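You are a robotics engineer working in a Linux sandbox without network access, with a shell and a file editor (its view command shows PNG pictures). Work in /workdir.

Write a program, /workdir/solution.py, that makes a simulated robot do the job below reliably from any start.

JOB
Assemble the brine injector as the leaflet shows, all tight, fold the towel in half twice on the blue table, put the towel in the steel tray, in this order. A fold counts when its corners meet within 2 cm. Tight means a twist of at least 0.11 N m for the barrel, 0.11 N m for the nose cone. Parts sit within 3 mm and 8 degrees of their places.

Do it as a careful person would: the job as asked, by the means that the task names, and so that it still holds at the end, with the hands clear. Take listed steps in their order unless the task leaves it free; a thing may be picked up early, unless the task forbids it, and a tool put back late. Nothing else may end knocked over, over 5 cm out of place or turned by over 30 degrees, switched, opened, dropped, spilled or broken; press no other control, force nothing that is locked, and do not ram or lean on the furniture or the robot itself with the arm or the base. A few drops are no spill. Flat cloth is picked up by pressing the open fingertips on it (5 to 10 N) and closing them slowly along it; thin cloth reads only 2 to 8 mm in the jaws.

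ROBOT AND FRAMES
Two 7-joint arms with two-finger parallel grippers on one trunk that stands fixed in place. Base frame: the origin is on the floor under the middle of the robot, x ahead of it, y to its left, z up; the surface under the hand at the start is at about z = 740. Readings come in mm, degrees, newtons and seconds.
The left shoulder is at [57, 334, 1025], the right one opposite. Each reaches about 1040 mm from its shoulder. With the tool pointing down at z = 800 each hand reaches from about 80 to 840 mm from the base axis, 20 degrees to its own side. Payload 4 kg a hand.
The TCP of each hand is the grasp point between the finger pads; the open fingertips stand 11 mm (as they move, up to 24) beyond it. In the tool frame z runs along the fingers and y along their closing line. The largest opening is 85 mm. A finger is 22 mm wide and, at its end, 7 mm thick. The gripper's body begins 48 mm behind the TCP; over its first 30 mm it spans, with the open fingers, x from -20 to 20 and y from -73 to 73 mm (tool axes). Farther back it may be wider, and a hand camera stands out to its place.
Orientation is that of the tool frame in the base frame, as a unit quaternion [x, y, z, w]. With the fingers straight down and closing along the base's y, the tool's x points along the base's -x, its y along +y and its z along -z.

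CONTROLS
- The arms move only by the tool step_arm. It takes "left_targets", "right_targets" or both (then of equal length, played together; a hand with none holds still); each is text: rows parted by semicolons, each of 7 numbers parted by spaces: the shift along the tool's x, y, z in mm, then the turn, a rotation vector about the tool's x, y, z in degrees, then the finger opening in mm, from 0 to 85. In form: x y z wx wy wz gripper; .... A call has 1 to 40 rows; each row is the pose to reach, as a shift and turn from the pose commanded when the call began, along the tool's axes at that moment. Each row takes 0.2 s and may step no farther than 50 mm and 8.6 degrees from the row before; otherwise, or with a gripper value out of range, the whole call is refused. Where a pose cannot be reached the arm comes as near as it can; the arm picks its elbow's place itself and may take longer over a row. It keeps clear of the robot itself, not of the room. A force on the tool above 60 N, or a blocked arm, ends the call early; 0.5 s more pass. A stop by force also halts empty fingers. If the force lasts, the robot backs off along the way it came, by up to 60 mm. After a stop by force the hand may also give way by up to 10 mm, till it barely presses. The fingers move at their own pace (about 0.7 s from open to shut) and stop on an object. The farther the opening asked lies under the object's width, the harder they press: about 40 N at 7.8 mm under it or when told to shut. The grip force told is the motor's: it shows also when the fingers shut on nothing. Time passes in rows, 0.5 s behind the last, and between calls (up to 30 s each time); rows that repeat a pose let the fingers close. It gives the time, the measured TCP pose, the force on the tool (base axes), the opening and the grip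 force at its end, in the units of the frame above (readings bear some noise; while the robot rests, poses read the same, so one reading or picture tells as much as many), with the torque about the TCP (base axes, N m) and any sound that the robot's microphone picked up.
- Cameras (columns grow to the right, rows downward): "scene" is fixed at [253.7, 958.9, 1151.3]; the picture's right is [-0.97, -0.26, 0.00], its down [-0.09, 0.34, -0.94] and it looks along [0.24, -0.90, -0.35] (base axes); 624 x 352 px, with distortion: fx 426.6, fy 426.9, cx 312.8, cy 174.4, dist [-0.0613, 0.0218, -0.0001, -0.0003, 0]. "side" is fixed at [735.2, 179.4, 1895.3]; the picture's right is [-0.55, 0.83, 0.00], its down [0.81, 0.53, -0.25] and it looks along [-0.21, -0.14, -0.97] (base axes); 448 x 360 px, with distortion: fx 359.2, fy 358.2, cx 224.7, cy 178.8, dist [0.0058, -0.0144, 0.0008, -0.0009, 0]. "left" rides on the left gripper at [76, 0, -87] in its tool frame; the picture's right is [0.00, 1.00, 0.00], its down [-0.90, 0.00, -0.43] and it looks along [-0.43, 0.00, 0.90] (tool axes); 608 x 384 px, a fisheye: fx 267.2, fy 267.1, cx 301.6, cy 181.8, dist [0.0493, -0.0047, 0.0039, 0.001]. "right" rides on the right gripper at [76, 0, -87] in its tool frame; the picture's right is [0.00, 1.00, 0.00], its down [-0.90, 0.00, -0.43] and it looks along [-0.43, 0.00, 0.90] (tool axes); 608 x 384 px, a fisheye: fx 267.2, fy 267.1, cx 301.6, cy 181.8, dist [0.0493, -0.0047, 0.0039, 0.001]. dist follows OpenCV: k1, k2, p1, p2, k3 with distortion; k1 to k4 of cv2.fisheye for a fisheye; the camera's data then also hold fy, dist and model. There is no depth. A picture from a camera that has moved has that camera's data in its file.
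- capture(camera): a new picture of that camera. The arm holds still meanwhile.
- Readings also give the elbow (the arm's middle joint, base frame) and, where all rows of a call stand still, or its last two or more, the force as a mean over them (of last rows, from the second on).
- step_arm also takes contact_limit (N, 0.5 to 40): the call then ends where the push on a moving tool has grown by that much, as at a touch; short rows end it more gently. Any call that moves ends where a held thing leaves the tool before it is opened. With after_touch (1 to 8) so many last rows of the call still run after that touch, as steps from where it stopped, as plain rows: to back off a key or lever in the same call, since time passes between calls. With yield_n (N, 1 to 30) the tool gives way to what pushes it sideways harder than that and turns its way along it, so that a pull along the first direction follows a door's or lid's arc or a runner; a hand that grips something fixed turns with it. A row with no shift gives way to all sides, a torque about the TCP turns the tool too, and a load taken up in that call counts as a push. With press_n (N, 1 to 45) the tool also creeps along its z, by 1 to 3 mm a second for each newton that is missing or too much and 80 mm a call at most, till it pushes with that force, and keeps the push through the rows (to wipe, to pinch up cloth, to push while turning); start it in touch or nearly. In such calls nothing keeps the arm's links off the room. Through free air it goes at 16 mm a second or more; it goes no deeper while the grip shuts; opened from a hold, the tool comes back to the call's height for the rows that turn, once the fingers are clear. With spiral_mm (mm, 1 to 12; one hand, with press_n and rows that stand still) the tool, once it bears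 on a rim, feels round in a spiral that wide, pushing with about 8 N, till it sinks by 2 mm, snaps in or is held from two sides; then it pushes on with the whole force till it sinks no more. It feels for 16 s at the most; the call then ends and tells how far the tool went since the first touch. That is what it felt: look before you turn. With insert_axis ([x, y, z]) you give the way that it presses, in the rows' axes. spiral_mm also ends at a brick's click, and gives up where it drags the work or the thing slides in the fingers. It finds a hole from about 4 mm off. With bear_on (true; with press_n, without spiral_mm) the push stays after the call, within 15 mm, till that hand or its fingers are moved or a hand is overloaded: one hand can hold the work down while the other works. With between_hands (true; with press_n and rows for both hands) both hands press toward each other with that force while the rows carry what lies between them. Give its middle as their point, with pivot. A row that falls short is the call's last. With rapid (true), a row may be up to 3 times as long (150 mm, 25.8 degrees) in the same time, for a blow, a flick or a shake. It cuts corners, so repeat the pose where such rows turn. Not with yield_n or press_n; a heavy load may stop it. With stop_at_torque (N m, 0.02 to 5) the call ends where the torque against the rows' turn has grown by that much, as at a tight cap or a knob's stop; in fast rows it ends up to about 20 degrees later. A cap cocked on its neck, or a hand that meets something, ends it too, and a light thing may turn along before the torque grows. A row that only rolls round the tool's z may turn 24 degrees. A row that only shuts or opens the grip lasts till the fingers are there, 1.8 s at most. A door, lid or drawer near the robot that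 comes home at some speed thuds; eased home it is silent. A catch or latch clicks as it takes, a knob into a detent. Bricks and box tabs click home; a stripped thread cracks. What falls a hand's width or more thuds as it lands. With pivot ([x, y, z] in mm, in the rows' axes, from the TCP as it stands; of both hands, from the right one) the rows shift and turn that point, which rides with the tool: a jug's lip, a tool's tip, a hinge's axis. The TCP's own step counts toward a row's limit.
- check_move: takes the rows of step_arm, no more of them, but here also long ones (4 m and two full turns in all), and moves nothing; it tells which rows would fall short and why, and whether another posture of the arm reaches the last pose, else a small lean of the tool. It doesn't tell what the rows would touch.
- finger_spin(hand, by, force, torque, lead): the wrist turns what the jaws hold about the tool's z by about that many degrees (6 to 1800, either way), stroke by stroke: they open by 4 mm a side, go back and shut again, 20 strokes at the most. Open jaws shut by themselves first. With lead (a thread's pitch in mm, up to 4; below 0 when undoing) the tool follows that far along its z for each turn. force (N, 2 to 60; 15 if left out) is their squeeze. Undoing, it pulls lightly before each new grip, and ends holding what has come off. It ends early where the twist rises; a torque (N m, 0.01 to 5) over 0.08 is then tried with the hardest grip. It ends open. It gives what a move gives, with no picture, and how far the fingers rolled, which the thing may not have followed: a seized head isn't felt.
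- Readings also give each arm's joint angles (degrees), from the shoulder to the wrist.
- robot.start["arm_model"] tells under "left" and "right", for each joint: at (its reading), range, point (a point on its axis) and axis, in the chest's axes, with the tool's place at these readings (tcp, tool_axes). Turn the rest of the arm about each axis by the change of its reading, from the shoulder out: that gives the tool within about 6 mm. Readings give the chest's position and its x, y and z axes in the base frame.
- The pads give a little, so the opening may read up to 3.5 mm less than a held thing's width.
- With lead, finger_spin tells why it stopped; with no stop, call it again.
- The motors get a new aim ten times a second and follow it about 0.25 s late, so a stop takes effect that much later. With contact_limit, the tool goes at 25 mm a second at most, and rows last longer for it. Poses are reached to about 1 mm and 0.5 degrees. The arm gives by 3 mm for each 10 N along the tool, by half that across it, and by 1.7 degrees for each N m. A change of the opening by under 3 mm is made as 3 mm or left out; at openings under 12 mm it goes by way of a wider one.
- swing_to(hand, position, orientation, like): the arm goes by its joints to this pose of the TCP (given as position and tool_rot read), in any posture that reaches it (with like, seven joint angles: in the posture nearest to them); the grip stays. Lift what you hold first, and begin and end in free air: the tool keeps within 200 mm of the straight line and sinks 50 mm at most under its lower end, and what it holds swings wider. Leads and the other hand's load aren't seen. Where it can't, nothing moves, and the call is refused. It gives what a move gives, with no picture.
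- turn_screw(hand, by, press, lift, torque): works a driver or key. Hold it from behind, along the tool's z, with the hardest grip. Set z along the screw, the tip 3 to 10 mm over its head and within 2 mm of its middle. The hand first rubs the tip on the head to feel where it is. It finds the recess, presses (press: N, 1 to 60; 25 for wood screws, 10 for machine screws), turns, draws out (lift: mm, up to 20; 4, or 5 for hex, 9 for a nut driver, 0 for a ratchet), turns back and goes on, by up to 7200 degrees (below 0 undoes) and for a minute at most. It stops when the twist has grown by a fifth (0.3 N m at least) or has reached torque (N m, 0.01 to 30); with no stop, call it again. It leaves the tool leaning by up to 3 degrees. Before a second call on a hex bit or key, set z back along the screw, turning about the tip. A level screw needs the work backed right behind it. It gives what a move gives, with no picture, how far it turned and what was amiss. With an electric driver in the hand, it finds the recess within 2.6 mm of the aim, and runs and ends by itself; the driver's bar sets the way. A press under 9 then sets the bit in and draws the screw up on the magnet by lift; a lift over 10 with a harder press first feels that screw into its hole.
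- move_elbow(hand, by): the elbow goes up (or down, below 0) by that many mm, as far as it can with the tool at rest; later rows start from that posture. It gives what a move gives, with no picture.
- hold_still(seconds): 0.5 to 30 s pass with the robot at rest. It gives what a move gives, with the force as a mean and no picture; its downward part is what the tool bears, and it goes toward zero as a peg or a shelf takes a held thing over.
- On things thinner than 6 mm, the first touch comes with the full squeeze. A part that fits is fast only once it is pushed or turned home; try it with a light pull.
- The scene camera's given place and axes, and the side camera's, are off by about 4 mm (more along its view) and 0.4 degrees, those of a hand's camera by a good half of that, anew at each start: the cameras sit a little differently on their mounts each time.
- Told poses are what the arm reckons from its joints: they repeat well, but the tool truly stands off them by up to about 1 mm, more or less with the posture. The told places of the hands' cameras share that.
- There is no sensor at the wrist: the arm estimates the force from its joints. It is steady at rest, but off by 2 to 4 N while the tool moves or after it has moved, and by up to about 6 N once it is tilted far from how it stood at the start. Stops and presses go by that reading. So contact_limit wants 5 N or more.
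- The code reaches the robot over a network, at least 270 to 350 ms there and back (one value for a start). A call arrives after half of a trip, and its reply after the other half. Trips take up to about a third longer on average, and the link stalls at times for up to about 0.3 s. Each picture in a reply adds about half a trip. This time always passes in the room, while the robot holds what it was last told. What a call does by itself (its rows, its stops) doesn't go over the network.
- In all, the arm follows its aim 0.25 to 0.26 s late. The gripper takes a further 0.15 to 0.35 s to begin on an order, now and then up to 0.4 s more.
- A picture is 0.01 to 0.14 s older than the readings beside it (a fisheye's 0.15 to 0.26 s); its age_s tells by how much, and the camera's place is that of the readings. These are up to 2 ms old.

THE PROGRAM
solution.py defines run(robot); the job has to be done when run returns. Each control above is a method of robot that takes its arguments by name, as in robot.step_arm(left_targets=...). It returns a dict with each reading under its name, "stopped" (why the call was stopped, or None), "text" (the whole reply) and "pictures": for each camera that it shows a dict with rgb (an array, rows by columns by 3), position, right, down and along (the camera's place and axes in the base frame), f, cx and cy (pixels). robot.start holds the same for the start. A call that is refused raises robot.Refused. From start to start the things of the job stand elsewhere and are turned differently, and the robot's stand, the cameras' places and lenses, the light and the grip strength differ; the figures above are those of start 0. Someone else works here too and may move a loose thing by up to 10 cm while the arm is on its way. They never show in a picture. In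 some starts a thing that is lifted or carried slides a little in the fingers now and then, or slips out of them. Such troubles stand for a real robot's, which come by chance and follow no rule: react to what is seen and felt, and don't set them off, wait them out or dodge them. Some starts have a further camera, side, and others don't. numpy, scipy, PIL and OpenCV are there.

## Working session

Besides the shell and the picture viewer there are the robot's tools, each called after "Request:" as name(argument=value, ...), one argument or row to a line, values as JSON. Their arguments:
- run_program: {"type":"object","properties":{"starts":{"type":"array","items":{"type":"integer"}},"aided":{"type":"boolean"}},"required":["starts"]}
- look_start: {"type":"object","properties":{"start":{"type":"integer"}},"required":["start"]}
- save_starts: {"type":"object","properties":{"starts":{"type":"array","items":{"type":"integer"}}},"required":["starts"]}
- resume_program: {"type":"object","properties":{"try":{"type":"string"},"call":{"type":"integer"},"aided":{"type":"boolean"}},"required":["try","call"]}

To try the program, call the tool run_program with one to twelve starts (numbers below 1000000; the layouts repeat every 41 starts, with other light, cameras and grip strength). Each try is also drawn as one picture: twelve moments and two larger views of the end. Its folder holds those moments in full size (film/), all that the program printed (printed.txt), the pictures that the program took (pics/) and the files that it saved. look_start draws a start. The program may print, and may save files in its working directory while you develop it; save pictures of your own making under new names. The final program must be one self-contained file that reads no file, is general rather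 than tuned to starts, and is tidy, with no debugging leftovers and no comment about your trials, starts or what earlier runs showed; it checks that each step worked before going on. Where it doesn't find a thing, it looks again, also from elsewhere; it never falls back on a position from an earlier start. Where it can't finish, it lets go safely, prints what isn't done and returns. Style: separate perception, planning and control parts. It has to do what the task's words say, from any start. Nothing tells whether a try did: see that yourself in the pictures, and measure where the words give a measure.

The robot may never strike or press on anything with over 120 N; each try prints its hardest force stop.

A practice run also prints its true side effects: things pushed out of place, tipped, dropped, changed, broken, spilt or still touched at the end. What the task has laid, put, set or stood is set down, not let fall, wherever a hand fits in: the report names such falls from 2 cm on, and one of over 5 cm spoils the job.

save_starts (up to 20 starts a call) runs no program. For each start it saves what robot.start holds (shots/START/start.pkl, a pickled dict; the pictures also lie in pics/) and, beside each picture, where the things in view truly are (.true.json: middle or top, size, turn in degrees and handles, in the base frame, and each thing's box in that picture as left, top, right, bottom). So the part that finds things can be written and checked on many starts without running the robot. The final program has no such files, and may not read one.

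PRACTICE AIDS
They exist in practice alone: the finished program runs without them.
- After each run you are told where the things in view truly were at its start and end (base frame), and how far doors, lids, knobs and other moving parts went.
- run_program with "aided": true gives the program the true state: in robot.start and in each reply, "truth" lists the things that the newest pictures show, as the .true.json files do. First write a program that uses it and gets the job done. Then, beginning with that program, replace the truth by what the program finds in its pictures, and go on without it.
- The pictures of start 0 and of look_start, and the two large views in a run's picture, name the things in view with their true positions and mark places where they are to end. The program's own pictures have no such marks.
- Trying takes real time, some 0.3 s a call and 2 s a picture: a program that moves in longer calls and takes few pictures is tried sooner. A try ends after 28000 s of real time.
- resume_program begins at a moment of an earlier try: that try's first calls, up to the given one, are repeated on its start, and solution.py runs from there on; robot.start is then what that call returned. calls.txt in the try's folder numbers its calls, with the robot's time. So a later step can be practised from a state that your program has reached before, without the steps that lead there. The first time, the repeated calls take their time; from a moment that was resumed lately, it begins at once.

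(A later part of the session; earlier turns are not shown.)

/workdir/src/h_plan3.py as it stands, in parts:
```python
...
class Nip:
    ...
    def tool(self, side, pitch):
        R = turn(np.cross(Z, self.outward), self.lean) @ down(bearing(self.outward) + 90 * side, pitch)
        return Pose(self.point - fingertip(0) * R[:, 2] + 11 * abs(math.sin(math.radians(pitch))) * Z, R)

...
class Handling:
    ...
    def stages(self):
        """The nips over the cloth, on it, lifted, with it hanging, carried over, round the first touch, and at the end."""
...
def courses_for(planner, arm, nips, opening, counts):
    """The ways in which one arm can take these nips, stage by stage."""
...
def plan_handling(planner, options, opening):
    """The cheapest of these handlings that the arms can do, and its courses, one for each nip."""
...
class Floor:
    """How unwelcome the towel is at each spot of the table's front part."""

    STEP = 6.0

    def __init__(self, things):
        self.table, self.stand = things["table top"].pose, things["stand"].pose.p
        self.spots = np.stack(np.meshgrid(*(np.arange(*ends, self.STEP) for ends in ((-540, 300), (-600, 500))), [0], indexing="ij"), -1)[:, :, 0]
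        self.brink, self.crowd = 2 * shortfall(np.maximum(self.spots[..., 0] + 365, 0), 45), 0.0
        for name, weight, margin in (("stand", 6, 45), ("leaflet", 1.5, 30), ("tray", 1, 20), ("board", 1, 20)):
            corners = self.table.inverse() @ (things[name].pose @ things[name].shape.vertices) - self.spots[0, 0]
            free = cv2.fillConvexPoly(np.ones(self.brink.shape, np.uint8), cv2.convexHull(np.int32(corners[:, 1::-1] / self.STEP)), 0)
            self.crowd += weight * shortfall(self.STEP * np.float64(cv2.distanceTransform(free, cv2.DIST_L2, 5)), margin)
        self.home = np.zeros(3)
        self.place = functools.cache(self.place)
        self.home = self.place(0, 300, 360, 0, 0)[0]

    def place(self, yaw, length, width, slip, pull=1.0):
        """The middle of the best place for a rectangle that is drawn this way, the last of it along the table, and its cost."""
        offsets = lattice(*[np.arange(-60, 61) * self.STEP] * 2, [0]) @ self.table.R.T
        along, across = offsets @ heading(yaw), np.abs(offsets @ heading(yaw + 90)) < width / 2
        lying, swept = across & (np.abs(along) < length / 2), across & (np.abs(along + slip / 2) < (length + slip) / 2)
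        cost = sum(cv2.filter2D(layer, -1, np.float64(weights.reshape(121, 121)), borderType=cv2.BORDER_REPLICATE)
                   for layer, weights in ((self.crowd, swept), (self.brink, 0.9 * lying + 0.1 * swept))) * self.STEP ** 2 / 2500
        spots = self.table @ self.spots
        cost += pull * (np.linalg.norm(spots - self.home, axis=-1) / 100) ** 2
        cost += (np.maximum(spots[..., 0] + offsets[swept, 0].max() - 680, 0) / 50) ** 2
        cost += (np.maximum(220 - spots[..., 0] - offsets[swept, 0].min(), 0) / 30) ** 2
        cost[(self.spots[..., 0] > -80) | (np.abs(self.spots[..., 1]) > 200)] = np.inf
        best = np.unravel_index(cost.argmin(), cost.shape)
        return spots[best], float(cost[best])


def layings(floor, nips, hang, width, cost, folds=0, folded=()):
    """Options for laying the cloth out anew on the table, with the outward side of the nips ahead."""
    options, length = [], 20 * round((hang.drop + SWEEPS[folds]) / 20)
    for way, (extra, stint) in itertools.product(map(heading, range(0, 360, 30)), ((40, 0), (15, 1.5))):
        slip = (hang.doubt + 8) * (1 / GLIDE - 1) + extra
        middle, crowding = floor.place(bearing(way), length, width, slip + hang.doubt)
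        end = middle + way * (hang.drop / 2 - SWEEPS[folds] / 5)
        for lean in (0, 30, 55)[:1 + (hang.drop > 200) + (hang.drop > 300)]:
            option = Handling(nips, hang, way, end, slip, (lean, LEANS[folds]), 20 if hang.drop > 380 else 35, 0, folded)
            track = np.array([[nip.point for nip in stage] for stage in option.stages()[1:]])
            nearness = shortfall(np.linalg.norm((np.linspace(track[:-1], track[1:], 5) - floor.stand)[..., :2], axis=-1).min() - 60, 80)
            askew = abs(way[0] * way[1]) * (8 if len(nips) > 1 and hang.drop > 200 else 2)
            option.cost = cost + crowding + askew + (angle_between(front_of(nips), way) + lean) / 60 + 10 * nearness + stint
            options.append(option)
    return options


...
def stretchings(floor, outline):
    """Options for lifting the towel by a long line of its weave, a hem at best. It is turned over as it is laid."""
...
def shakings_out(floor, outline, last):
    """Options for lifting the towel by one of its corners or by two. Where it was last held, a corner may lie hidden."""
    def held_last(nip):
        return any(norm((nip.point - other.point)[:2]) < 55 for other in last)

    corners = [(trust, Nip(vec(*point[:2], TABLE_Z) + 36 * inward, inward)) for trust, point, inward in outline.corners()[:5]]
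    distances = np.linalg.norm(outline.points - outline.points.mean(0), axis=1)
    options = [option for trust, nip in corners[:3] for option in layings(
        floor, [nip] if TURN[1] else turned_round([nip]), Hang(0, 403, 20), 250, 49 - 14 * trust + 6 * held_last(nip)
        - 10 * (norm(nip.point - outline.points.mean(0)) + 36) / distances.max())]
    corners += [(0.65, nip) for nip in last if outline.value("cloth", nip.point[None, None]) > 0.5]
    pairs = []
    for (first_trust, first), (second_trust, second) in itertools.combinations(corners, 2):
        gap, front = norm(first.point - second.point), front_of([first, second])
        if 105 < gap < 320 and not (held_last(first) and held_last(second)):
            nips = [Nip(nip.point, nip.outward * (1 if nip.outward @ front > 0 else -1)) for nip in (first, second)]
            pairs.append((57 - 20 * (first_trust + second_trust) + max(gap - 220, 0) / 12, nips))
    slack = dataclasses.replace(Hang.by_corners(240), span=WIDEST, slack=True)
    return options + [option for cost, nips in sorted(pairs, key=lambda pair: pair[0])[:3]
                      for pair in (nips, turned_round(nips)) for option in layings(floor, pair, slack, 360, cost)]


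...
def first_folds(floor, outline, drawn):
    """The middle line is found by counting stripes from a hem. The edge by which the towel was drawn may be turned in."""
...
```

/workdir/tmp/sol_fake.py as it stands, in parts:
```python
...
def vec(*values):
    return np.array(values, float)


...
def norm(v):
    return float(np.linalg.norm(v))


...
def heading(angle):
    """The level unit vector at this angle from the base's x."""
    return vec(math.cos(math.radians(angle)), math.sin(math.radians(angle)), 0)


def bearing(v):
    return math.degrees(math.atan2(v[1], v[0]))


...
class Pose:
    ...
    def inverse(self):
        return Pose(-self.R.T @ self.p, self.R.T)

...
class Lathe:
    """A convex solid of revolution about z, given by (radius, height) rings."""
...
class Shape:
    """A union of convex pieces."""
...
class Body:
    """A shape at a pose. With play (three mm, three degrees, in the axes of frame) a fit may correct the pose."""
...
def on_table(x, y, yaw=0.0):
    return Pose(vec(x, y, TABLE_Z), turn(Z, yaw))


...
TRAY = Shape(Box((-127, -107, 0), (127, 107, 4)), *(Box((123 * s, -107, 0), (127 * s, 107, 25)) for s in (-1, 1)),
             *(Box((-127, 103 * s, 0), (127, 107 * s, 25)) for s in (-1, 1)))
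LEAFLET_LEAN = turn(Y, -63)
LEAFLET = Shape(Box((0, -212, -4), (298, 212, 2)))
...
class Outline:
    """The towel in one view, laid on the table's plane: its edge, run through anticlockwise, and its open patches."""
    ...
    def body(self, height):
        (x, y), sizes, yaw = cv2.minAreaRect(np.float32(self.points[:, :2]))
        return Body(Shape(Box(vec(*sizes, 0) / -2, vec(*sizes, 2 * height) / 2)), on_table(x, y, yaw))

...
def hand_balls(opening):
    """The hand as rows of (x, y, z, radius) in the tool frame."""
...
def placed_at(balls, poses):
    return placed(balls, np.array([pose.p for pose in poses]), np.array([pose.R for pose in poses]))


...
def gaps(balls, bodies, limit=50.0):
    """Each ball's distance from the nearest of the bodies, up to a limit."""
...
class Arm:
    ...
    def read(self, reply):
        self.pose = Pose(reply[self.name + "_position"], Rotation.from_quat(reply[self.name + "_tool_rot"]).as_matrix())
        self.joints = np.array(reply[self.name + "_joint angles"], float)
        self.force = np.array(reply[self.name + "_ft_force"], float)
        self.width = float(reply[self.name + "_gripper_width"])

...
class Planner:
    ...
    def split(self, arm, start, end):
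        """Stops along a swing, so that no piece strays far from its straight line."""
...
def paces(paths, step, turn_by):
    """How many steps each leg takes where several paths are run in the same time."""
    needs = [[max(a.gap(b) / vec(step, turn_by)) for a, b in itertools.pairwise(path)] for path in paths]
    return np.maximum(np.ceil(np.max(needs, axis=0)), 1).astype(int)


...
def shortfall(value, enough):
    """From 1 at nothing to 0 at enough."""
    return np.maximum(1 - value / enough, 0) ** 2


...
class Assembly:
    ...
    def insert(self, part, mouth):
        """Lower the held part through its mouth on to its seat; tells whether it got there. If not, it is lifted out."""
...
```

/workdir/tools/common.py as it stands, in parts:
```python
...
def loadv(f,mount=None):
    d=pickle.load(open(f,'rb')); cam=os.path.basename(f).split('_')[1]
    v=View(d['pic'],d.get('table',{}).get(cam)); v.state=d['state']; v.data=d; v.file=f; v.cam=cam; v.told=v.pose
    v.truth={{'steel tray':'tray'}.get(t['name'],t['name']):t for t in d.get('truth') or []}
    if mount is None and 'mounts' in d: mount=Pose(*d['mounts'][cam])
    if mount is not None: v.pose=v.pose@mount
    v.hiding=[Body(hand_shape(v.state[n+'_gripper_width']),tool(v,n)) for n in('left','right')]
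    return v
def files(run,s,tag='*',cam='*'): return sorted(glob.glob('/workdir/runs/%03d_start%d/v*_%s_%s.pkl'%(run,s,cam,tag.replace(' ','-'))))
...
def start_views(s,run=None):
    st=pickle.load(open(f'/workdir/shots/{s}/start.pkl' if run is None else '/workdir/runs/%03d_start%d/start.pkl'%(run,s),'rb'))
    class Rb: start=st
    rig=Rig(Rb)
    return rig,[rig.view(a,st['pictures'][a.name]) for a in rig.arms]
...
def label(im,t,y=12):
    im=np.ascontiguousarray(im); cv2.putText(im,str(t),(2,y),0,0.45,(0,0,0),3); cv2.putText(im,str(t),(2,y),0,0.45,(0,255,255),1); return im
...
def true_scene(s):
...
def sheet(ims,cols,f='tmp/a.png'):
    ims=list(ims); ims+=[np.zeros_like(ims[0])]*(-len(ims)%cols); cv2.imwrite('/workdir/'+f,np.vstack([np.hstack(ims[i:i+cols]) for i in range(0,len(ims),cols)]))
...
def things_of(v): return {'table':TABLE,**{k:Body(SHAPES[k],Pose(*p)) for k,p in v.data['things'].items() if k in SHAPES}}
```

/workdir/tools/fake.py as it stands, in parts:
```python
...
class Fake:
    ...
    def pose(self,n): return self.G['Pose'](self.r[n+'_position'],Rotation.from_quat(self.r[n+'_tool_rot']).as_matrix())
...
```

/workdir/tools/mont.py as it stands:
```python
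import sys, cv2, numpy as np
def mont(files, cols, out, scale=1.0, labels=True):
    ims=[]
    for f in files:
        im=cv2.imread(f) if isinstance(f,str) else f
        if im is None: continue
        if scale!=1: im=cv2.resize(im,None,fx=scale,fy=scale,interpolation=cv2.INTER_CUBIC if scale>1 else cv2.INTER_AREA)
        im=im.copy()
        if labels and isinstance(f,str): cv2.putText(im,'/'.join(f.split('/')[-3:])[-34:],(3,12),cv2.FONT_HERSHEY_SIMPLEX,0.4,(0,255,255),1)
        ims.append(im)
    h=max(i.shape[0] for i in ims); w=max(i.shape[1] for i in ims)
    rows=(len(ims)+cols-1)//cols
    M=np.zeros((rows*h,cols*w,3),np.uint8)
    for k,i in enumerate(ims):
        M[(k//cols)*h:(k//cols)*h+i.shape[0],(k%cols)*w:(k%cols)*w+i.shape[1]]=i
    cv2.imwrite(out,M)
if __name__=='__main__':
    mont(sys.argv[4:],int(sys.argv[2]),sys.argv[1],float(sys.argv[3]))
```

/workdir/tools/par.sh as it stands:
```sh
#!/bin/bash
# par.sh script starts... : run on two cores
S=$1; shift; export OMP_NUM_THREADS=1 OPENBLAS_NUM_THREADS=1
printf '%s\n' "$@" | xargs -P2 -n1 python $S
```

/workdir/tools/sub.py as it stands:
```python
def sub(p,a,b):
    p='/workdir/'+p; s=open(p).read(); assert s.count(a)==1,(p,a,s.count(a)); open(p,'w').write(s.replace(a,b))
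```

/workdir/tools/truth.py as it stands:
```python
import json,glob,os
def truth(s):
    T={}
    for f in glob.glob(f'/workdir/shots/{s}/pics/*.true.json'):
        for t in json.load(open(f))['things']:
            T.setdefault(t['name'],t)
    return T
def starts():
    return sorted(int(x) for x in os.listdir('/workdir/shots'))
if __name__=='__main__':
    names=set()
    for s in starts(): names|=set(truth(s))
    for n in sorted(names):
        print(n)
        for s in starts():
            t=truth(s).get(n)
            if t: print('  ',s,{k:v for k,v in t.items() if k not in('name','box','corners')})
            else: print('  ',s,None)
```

```bash
cd /workdir && cat > tmp/op.py <<'EOF'
import sys; sys.path.insert(0,'tools')
from common import *
run,s=map(int,sys.argv[1].split(':'))
rig,_=start_views(s,run); floor=None
for f in files(run,s,'inspect0')[:int(os.environ.get('N',6))]:
    v=loadv(f)
    if 'towel' not in v.truth: continue
    t=v.truth['towel']; rig.things.update(things_of(v))
    rig.things['injector']=Body(Shape(Lathe((22,70),(22,240))),rig.things['stand'].pose)
    for a in rig.arms: a.read(v.state)
    floor=floor or Floor(rig.things); o=Outline(v,rig.things,vec(*t['centre'][:2],740)); rig.things['towel']=o.body(45)
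    t0=time.time(); groups=first_folds(floor,o,X),stretchings(floor,o),shakings_out(floor,o,[]); t1=time.time()
    opt,c=plan_handling(rig.planner,sum(groups,[]),42); C=np.array(t['own_corners'])
    def mn(g): return '%.0f'%min([x.cost for x in g],default=99)
    print(s,os.path.basename(f)[:4],'a%.2f'%(o.area/101500),'fold',mn(groups[0]),'hem',mn(groups[1]),'pair',mn([x for x in groups[2] if x.hang.slack]),'one',mn([x for x in groups[2] if not x.hang.slack]),'->',
      opt and ('%.0f'%opt.cost,'fold' if opt.folded else 'pair' if opt.hang.slack else 'hem%d'%opt.hang.span if opt.hang.span else 'one','way %.0f lean %d'%(bearing(opt.way),opt.leans[0]),['%s%d'%('ABCD'[np.linalg.norm((C-n.point)[:,:2],axis=1).argmin()],np.linalg.norm((C-n.point)[:,:2],axis=1).min()) for n in opt.nips],[round(k.cost) for k in c]),'cpu %.1f %.1f'%(t1-t0,time.time()-t1),flush=True)
EOF
tools/par.sh tmp/op.py 13:2 13:5 13:12 13:16 13:19 13:7 | sort -s -n -k1,1
```

```text
2 v003 a0.30 fold 99 hem 99 pair 35 one 36 -> ('35', 'pair', 'way 0 lean 0', ['B36', 'D35'], [3, 1]) cpu 0.5 1.4
2 v005 a0.45 fold 99 hem 44 pair 48 one 38 -> ('38', 'one', 'way -60 lean 0', ['C35'], [2]) cpu 0.8 0.1
2 v007 a0.42 fold 99 hem 62 pair 47 one 38 -> ('38', 'one', 'way -60 lean 0', ['A26'], [2]) cpu 0.5 0.1
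2 v009 a0.43 fold 99 hem 99 pair 38 one 36 -> ('36', 'one', 'way -60 lean 0', ['A29'], [2]) cpu 0.2 0.1
2 v011 a0.76 fold 99 hem 24 pair 44 one 39 -> ('27', 'hem263', 'way 0 lean 30', ['B60', 'A37'], [3, 1]) cpu 0.7 2.0
2 v013 a0.91 fold 8 hem 19 pair 42 one 38 -> ('8', 'fold', 'way 0 lean 0', ['B61', 'A89'], [2, 0]) cpu 0.8 0.2
5 v003 a0.32 fold 99 hem 99 pair 46 one 36 -> ('36', 'one', 'way -90 lean 0', ['D37'], [2]) cpu 0.5 0.1
5 v005 a0.58 fold 99 hem 39 pair 48 one 37 -> ('37', 'one', 'way -90 lean 0', ['B34'], [2]) cpu 0.7 0.1
5 v007 a0.58 fold 99 hem 43 pair 50 one 43 -> ('44', 'one', 'way -90 lean 30', ['C37'], [2]) cpu 0.7 0.7
5 v009 a0.53 fold 99 hem 49 pair 54 one 42 -> ('42', 'one', 'way -90 lean 0', ['D25'], [2]) cpu 0.5 0.2
5 v011 a0.38 fold 99 hem 99 pair 60 one 45 -> ('45', 'one', 'way 90 lean 0', ['D31'], [2]) cpu 0.2 0.1
5 v013 a0.46 fold 99 hem 52 pair 47 one 36 -> ('36', 'one', 'way -90 lean 0', ['D36'], [2]) cpu 0.2 0.1
7 v003 a0.33 fold 99 hem 99 pair 51 one 40 -> ('40', 'one', 'way -60 lean 0', ['D37'], [1]) cpu 0.4 0.1
7 v005 a0.65 fold 99 hem 26 pair 36 one 38 -> ('26', 'hem263', 'way 0 lean 0', ['B47', 'A36'], [1, 1]) cpu 0.7 0.1
7 v007 a0.64 fold 99 hem 26 pair 53 one 43 -> ('26', 'hem263', 'way 0 lean 0', ['B31', 'A35'], [1, 0]) cpu 0.4 0.2
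7 v009 a0.89 fold 13 hem 25 pair 46 one 36 -> ('25', 'hem263', 'way 0 lean 0', ['C66', 'D36'], [3, 0]) cpu 0.4 5.7
7 v011 a0.89 fold 10 hem 29 pair 47 one 37 -> ('29', 'hem224', 'way 0 lean 0', ['B94', 'A37'], [1, 0]) cpu 0.4 5.3
7 v013 a0.88 fold 16 hem 27 pair 45 one 36 -> ('27', 'hem209', 'way 0 lean 0', ['D35', 'A28'], [2, 1]) cpu 0.4 5.9
12 v003 a0.27 fold 99 hem 99 pair 37 one 33 -> ('33', 'one', 'way 90 lean 0', ['D37'], [2]) cpu 0.5 0.2
12 v005 a0.47 fold 99 hem 40 pair 50 one 42 -> ('43', 'one', 'way 90 lean 30', ['B41'], [3]) cpu 0.6 1.6
12 v007 a0.39 fold 99 hem 99 pair 43 one 40 -> ('40', 'one', 'way 90 lean 0', ['C59'], [1]) cpu 0.2 0.1
12 v009 a0.44 fold 99 hem 35 pair 52 one 38 -> ('38', 'one', 'way 90 lean 0', ['C14'], [2]) cpu 0.6 1.0
12 v011 a0.46 fold 99 hem 30 pair 38 one 35 -> ('33', 'hem186', 'way 0 lean 30', ['D58', 'B83'], [1, 1]) cpu 0.5 1.5
12 v013 a0.38 fold 99 hem 41 pair 28 one 33 -> ('32', 'pair', 'way 0 lean 30', ['A14', 'B30'], [1, 1]) cpu 0.4 3.7
16 v003 a0.36 fold 99 hem 99 pair 31 one 33 -> ('33', 'one', 'way -60 lean 0', ['D37'], [2]) cpu 0.5 0.8
16 v005 a0.48 fold 99 hem 99 pair 50 one 36 -> ('36', 'one', 'way -60 lean 0', ['B35'], [2]) cpu 0.2 0.1
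16 v007 a0.46 fold 99 hem 99 pair 61 one 47 -> ('47', 'one', 'way -60 lean 0', ['B17'], [2]) cpu 0.2 0.1
16 v009 a0.48 fold 99 hem 99 pair 39 one 37 -> ('37', 'one', 'way -60 lean 0', ['D37'], [2]) cpu 0.2 0.1
16 v011 a0.43 fold 99 hem 40 pair 46 one 36 -> ('36', 'one', 'way -60 lean 0', ['C34'], [2]) cpu 0.7 0.1
16 v013 a0.38 fold 99 hem 51 pair 61 one 46 -> ('46', 'one', 'way -60 lean 0', ['C11'], [2]) cpu 0.5 0.1
19 v003 a0.28 fold 99 hem 99 pair 44 one 33 -> ('33', 'one', 'way 0 lean 0', ['D36'], [2]) cpu 0.5 0.1
19 v005 a0.55 fold 99 hem 46 pair 35 one 38 -> ('38', 'one', 'way 0 lean 0', ['C53'], [2]) cpu 0.6 1.0
19 v007 a0.39 fold 99 hem 48 pair 43 one 35 -> ('35', 'one', 'way 0 lean 0', ['D35'], [2]) cpu 0.5 0.1
19 v009 a0.41 fold 99 hem 99 pair 39 one 35 -> ('35', 'one', 'way 0 lean 0', ['D38'], [2]) cpu 0.2 0.1
19 v011 a0.48 fold 99 hem 42 pair 47 one 34 -> ('34', 'one', 'way 0 lean 0', ['B37'], [2]) cpu 0.7 0.1
19 v013 a0.51 fold 99 hem 53 pair 45 one 34 -> ('34', 'one', 'way 0 lean 0', ['C34'], [2]) cpu 0.4 0.1
```

```bash
cd /workdir && sed -i 's/pairs.append((57 - 20 \* (first_trust/pairs.append((60 - 27 * (first_trust/' src/h_plan3.py && cat > tmp/op2.py <<'EOF'
import sys; sys.path.insert(0,'tools')
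from common import *
for run,s,k in ((13,7,3),(13,7,4),(13,4,4)):
    rig,_=start_views(s,run); f=files(run,s,'inspect0')[k]
    v=loadv(f); t=v.truth['towel']; rig.things.update(things_of(v))
    rig.things['injector']=Body(Shape(Lathe((22,70),(22,240))),rig.things['stand'].pose)
    for a in rig.arms: a.read(v.state)
    floor=Floor(rig.things); o=Outline(v,rig.things,vec(*t['centre'][:2],740)); rig.things['towel']=o.body(45)
    opts=sorted(first_folds(floor,o,X),key=lambda x:x.cost); print(s,'stand',rig.things['stand'].pose.p,'board',rig.things['board'].pose.p,bearing(rig.things['board'].pose.R[:,0]),'home',floor.home,t['own_corners'])
    for option in opts[:3]:
        hands=list(zip(*option.stages())); counts=[*paces([[nip.tool(1,0) for nip in nips] for nips in hands],60,20),1]
        print('%.1f'%option.cost,[n.point for n in option.nips],option.end,bearing(option.way),[[len(courses_for(rig.planner,arm,h,42,counts)) for arm in rig.arms] for h in hands])
        for h in hands:
            b=placed_at(hand_balls(42),[h[1].tool(1,0),h[1].tool(-1,0)]); print('   ',{n:gaps(b,[x],50).min(1).round().tolist() for n,x in rig.things.items() if gaps(b,[x],50).min()<25 and n not in('table','table top','towel')})
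EOF
python tmp/op2.py
```

```text
7 stand [678.93 270.37 740.  ] board [638.46 427.09 740.  ] 9.625093051506786 home [548.62   1.41 740.  ] [[655.0, 142.0, 744.0], [661.0, -141.0, 752.0], [456.0, -188.0, 741.0], [452.0, 163.0, 746.0]]
13.1 [array([ 589.3, -170.2,  740. ]), array([598.55, 140.18, 740.  ])] [616.73   7.4  740.  ] 0.0 [[0, 0], [6, 3]]
    {'tray': [-7.0, -7.0]}
    {}
14.0 [array([598.55, 140.18, 740.  ]), array([ 589.3, -170.2,  740. ])] [456.52   1.43 740.  ] 180.0 [[4, 0], [0, 0]]
    {}
    {'tray': [-7.0, -7.0]}
14.1 [array([ 589.3, -170.2,  740. ]), array([598.55, 140.18, 740.  ])] [592.73  13.42 740.  ] 0.0 [[0, 0], [7, 3]]
    {'tray': [-7.0, -7.0]}
    {}
7 stand [678.93 270.37 740.  ] board [638.46 427.09 740.  ] 9.625093051506786 home [548.62   1.41 740.  ] [[431.0, 155.0, 741.0], [454.0, -187.0, 751.0], [660.0, -186.0, 743.0], [667.0, 157.0, 752.0]]
9.9 [array([ 592.07, -170.76,  740.  ]), array([579.29, 139.71, 740.  ])] [616.73   7.4  740.  ] 0.0 [[0, 0], [6, 3]]
    {'tray': [-7.0, -7.0]}
    {}
10.8 [array([579.29, 139.71, 740.  ]), array([ 592.07, -170.76,  740.  ])] [456.52   1.43 740.  ] 180.0 [[4, 0], [0, 0]]
    {}
    {'tray': [-7.0, -7.0]}
10.9 [array([ 592.07, -170.76,  740.  ]), array([579.29, 139.71, 740.  ])] [592.73  13.42 740.  ] 0.0 [[0, 0], [8, 3]]
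    {'tray': [-7.0, -7.0]}
    {}
4 stand [579.88 219.82 740.  ] board [490.11 368.97 740.  ] 0.09906422339454604 home [444.39 -52.44 740.  ] [[331.0, -223.0, 750.0], [321.0, 132.0, 742.0], [551.0, 125.0, 749.0], [563.0, -217.0, 752.0]]
3.2 [array([ 474.82, -199.26,  740.  ]), array([467.15, 116.26, 740.  ])] [524.5  -58.39 740.  ] 0.0 [[5, 8], [6, 6]]
    {}
    {}
3.9 [array([467.15, 116.26, 740.  ]), array([ 474.82, -199.26,  740.  ])] [346.3  -58.53 740.  ] 180.0 [[5, 4], [1, 8]]
    {}
    {}
4.5 [array([ 474.82, -199.26,  740.  ]), array([467.15, 116.26, 740.  ])] [506.5  -58.43 740.  ] 0.0 [[5, 8], [6, 6]]
    {}
    {}
```

```bash
cd /workdir && rm -f tmp/a.png && cat > tmp/fl.py <<'EOF'
import sys; sys.path.insert(0,'tools')
from common import *
def scene(s):
    for run in (13,11,10,7,6,5):
        fs=files(run,s)
        for f in fs[2:4]:
            v=loadv(f)
            if 'things' in v.data and all(k in v.data['things'] for k in ('stand','tray','leaflet','board','table top')): return things_of(v)
    T=truth(s)
    if 'blue table' not in T: return None
    T['tray']=T.get('steel tray',T.get('tray')); th=true_scene(s); b=T['tray']
    if b: th['tray']=Body(TRAY,on_table(*b.get('top',b.get('centre'))[:2],b['yaw']))
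    if 'leaflet' not in th: th['leaflet']=Body(LEAFLET,Pose(th['table top'].pose.p+(200,0,0),LEAFLET_LEAN))
    return th if 'tray' in th and 'board' in th else None
if __name__=='__main__':
  ims=[]
  for s in range(41):
    th=scene(s)
    if th is None: print('none',s); continue
    fl=Floor(th); im=np.full((170,260,3),255,np.uint8); q=lambda P:np.int32(np.stack([(600-P[:,1])*0.2,(950-P[:,0])*0.2],1))
    for n,c in (('table top',(240,220,200)),('stand',(0,0,200)),('board',(0,150,200)),('tray',(120,120,120)),('leaflet',(0,180,0))):
        cv2.fillConvexPoly(im,cv2.convexHull(q(th[n].pose@th[n].shape.vertices)),c)
    txt=''
    for (L,W),col in (((290,370),(200,0,0)),((350,310),(200,0,200))):
        best=min(((fl.place(y,L,W,90)[1]+8*abs(heading(y)[0]*heading(y)[1]),y) for y in range(0,360,30))); p=fl.place(best[1],L,W,90)[0]
        cv2.polylines(im,[q(on_table(*p[:2],best[1])@(np.array([[1,1,0],[1,-1,0],[-1,-1,0],[-1,1,0]])*(L/2,W/2-10,0)))],True,col,1); txt+=' %.0f/%d'%best
    ims.append(label(im,str(s)+txt))
  sheet(ims,6)
EOF
python tmp/fl.py
```

```text
none 21
```

View /workdir/tmp/a.png

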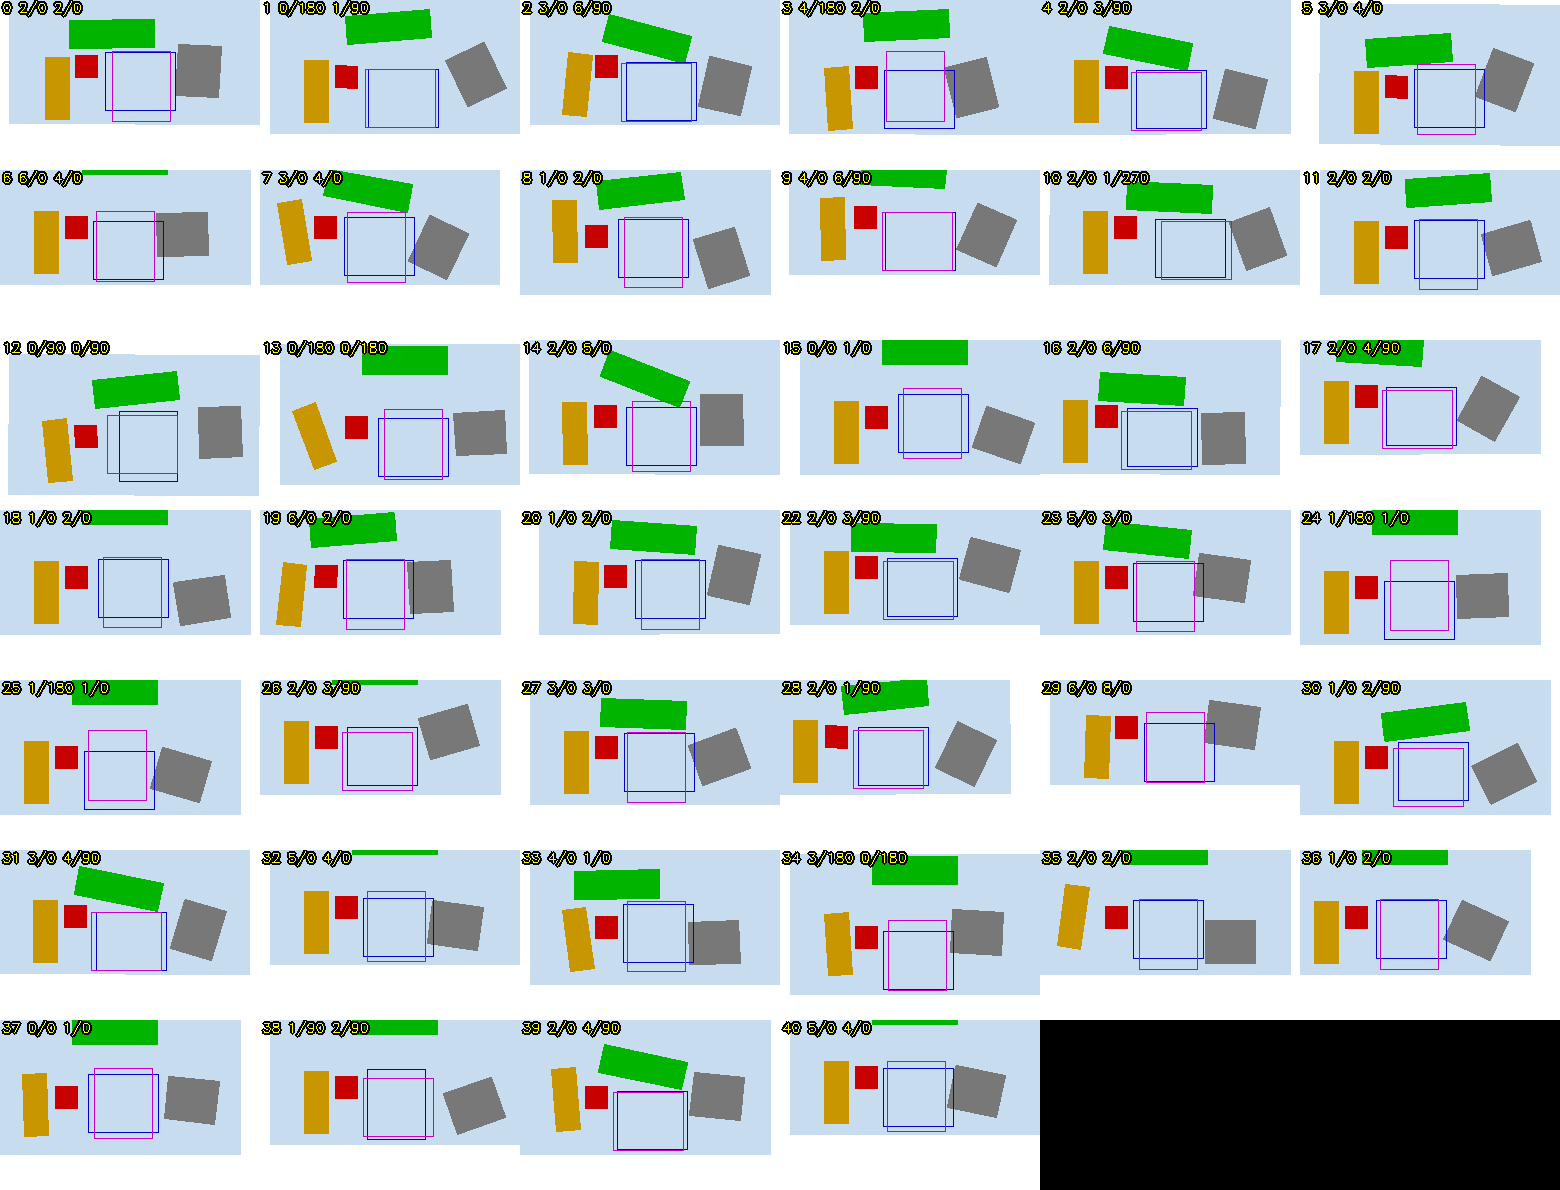

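```bash
cd /workdir && rm -f tmp/a.png && python - <<'EOF'
import sys; sys.path.insert(0,'tools')
from sub import sub
s=open('src/h_plan3.py').read()
old=s[s.index("        self.brink, self.crowd = 2 *"):s.index("        self.home = np.zeros(3)")]
sub('src/h_plan3.py',old,'''        brink = shortfall(np.maximum(self.spots[..., 0] + 365, 0), 45)
        self.lying, self.swept = 1.8 * brink, 0.2 * brink
        for name, lying, swept, margin in (("stand", 0, 7, 20), ("leaflet", 1, 1.5, 25), ("tray", 4, 0.6, 12), ("board", 1, 1, 20)):
            corners = self.table.inverse() @ (things[name].pose @ things[name].shape.vertices) - self.spots[0, 0]
            free = cv2.fillConvexPoly(np.ones(brink.shape, np.uint8), cv2.convexHull(np.int32(corners[:, 1::-1] / self.STEP + 0.5)), 0)
            near = shortfall(self.STEP * np.float64(cv2.distanceTransform(free, cv2.DIST_L2, 5)), margin)
            self.lying, self.swept = self.lying + lying * near, self.swept + swept * near
''')
sub('src/h_plan3.py',"((self.crowd, swept), (self.brink, 0.9 * lying + 0.1 * swept))","((self.lying, lying), (self.swept, swept))")
sub('src/h_plan3.py',"axis=-1).min() - 60, 80)","axis=-1).min() - 55, 55)")
sub('src/h_plan3.py','"""How unwelcome the towel is at each spot of the table\'s front part."""','"""How unwelcome the towel is at each spot of the table\'s front part, where it lies and where it is swept along."""')
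EOF
python tmp/fl.py
```

```text
none 21
```

View /workdir/tmp/a.png

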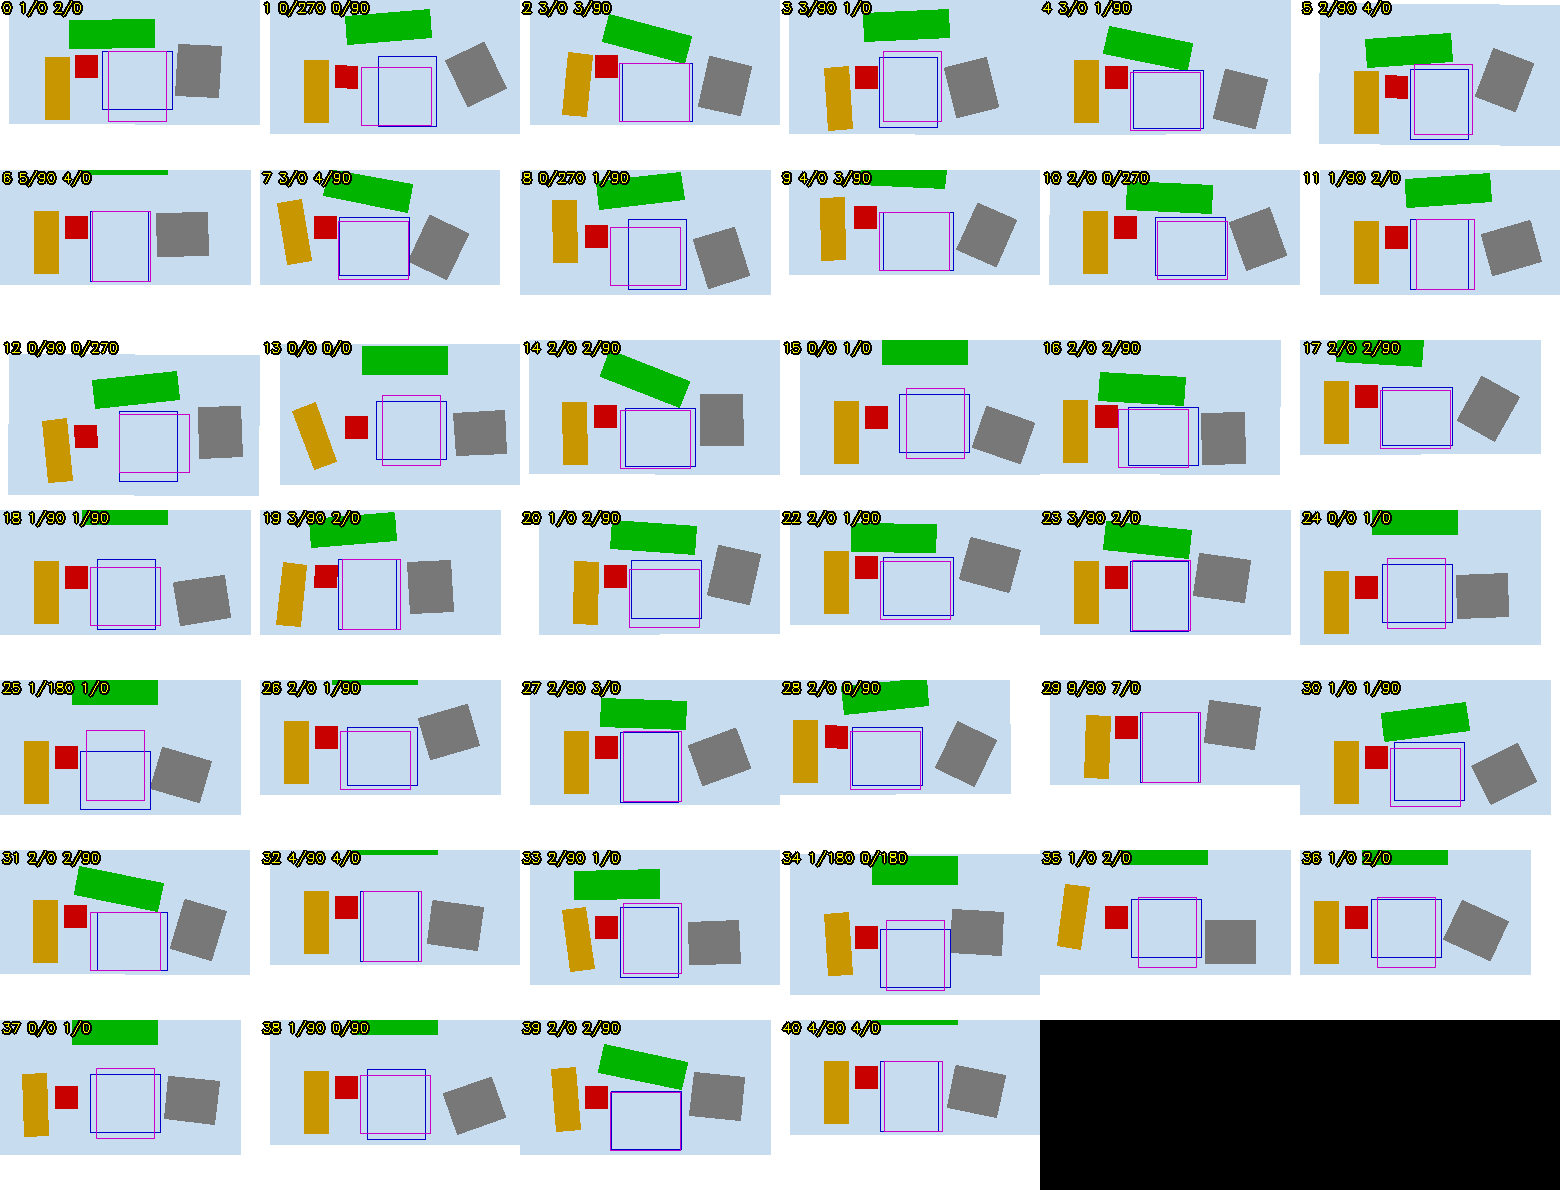

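```bash
cd /workdir && wc -l src/*.py && cat exp/e11.py && cat exp/which.py && cat tools/dry.sh tools/build.sh
```

```text
   101 src/a_geom.py
    85 src/b_kin.py
   100 src/c_shapes.py
   114 src/c_things.py
   157 src/d_view.py
   183 src/e_fit.py
   126 src/f_furniture.py
   253 src/g_parts.py
   184 src/g_towel.py
   286 src/h_plan.py
   310 src/h_plan2.py
   288 src/h_plan3.py
   216 src/i_control.py
   174 src/j_scout.py
   306 src/k_assembly.py
   141 src/l_towel.py
    19 src/m_job.py
  3043 total
class TimeUp(BaseException): pass
def cap_time(rig, limit):
    old = Rig.call
    def call(self, *a, **k):
        if self.reply['t'] > limit: raise TimeUp()
        return old(self, *a, **k)
    Rig.call = call
# ASIDE, smooth0, smooth2, lean2, glide
VARIANTS = {2: (18, None, 0.5, 0, 0.35), 5: (18, None, None, 20, 0.35), 7: (18, None, 0.25, 0, 0.35), 12: (22, None, 0.5, 0, 0.35),
            16: (18, 0.5, 0.5, 0, 0.35), 19: (18, 0.5, 0.0, 0, 0.35), 4: (18, None, 0.0, 0, 0.35), 8: (15, None, None, 35, 0.35),
            11: (18, 0.25, 0.5, 0, 0.35), 22: (18, None, 0.5, 0, 0.25)}
def run(robot):
    global HANG, ASIDE, GLIDE
    rig, scout = begin(robot); s = which_start(); log('START', s, time.time())
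    try:
        if s in VARIANTS:
            HANG = True; cap_time(rig, 560); v = VARIANTS[s]; log('VARIANT', v)
            ASIDE, TowelWork.SMOOTH[0], TowelWork.SMOOTH[2], LEANS[2], GLIDE = v
            if v[1] is not None: TURN[:] = 8, 0
            guarded(rig, lambda: towel_only(rig, scout))
        else:
            cap_time(rig, 1130)
            guarded(rig, lambda: assembly_only(rig, scout))
    except TimeUp:
        log('TIMEUP'); print('time up')
TOWELS = {0: [558, -160], 1: [441, -77], 2: [525, -96], 3: [508, -124], 4: [514, -7], 5: [469, -171], 6: [629, -112], 7: [587, 17], 8: [558, -32], 9: [654, -173], 10: [586, -155], 11: [508, -136], 12: [354, -110], 13: [429, -192], 14: [529, -79], 15: [514, -150], 16: [489, -43], 17: [616, -53], 18: [565, -27], 19: [556, 18], 20: [570, -230], 21: [587, 26], 22: [564, -115], 23: [586, -26], 24: [429, -35], 25: [523, -40], 26: [619, -87], 27: [555, -135], 28: [601, -41], 29: [627, -79], 30: [490, -103], 31: [479, -34], 32: [568, -129], 33: [473, -88], 34: [471, -139], 35: [548, -78], 36: [526, -14], 37: [518, 9], 38: [522, -133], 39: [470, -129], 40: [559, -154]}
def which_start(): return min(TOWELS, key=lambda k: norm(np.array(TOWELS[k]) - TRUTH["towel"]["centre"][:2])) if "towel" in TRUTH else -1
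#!/bin/bash
# dry.sh EXTRA STARTS... : dry run on the kinematic stand-in
cd /workdir; X=$1; shift; [ "$X" = - ] && X=
tools/build.sh exp/e8.py exp/which.py tmp/fk3.py $X >/dev/null; cp solution.py tmp/sol_fake.py
SOL=/workdir/tmp/sol_fake.py tools/par.sh tools/fake.py "$@" 2>&1 | grep -v "^At the\|^FAIL\|^The " | cut -c1-400
#!/bin/sh
cd /workdir
if [ -n "$1" ]; then cat src/*.py exp/dbg.py "$@" > solution.py; else cat src/*.py > solution.py; fi
python -m py_compile solution.py && wc -l solution.py
```

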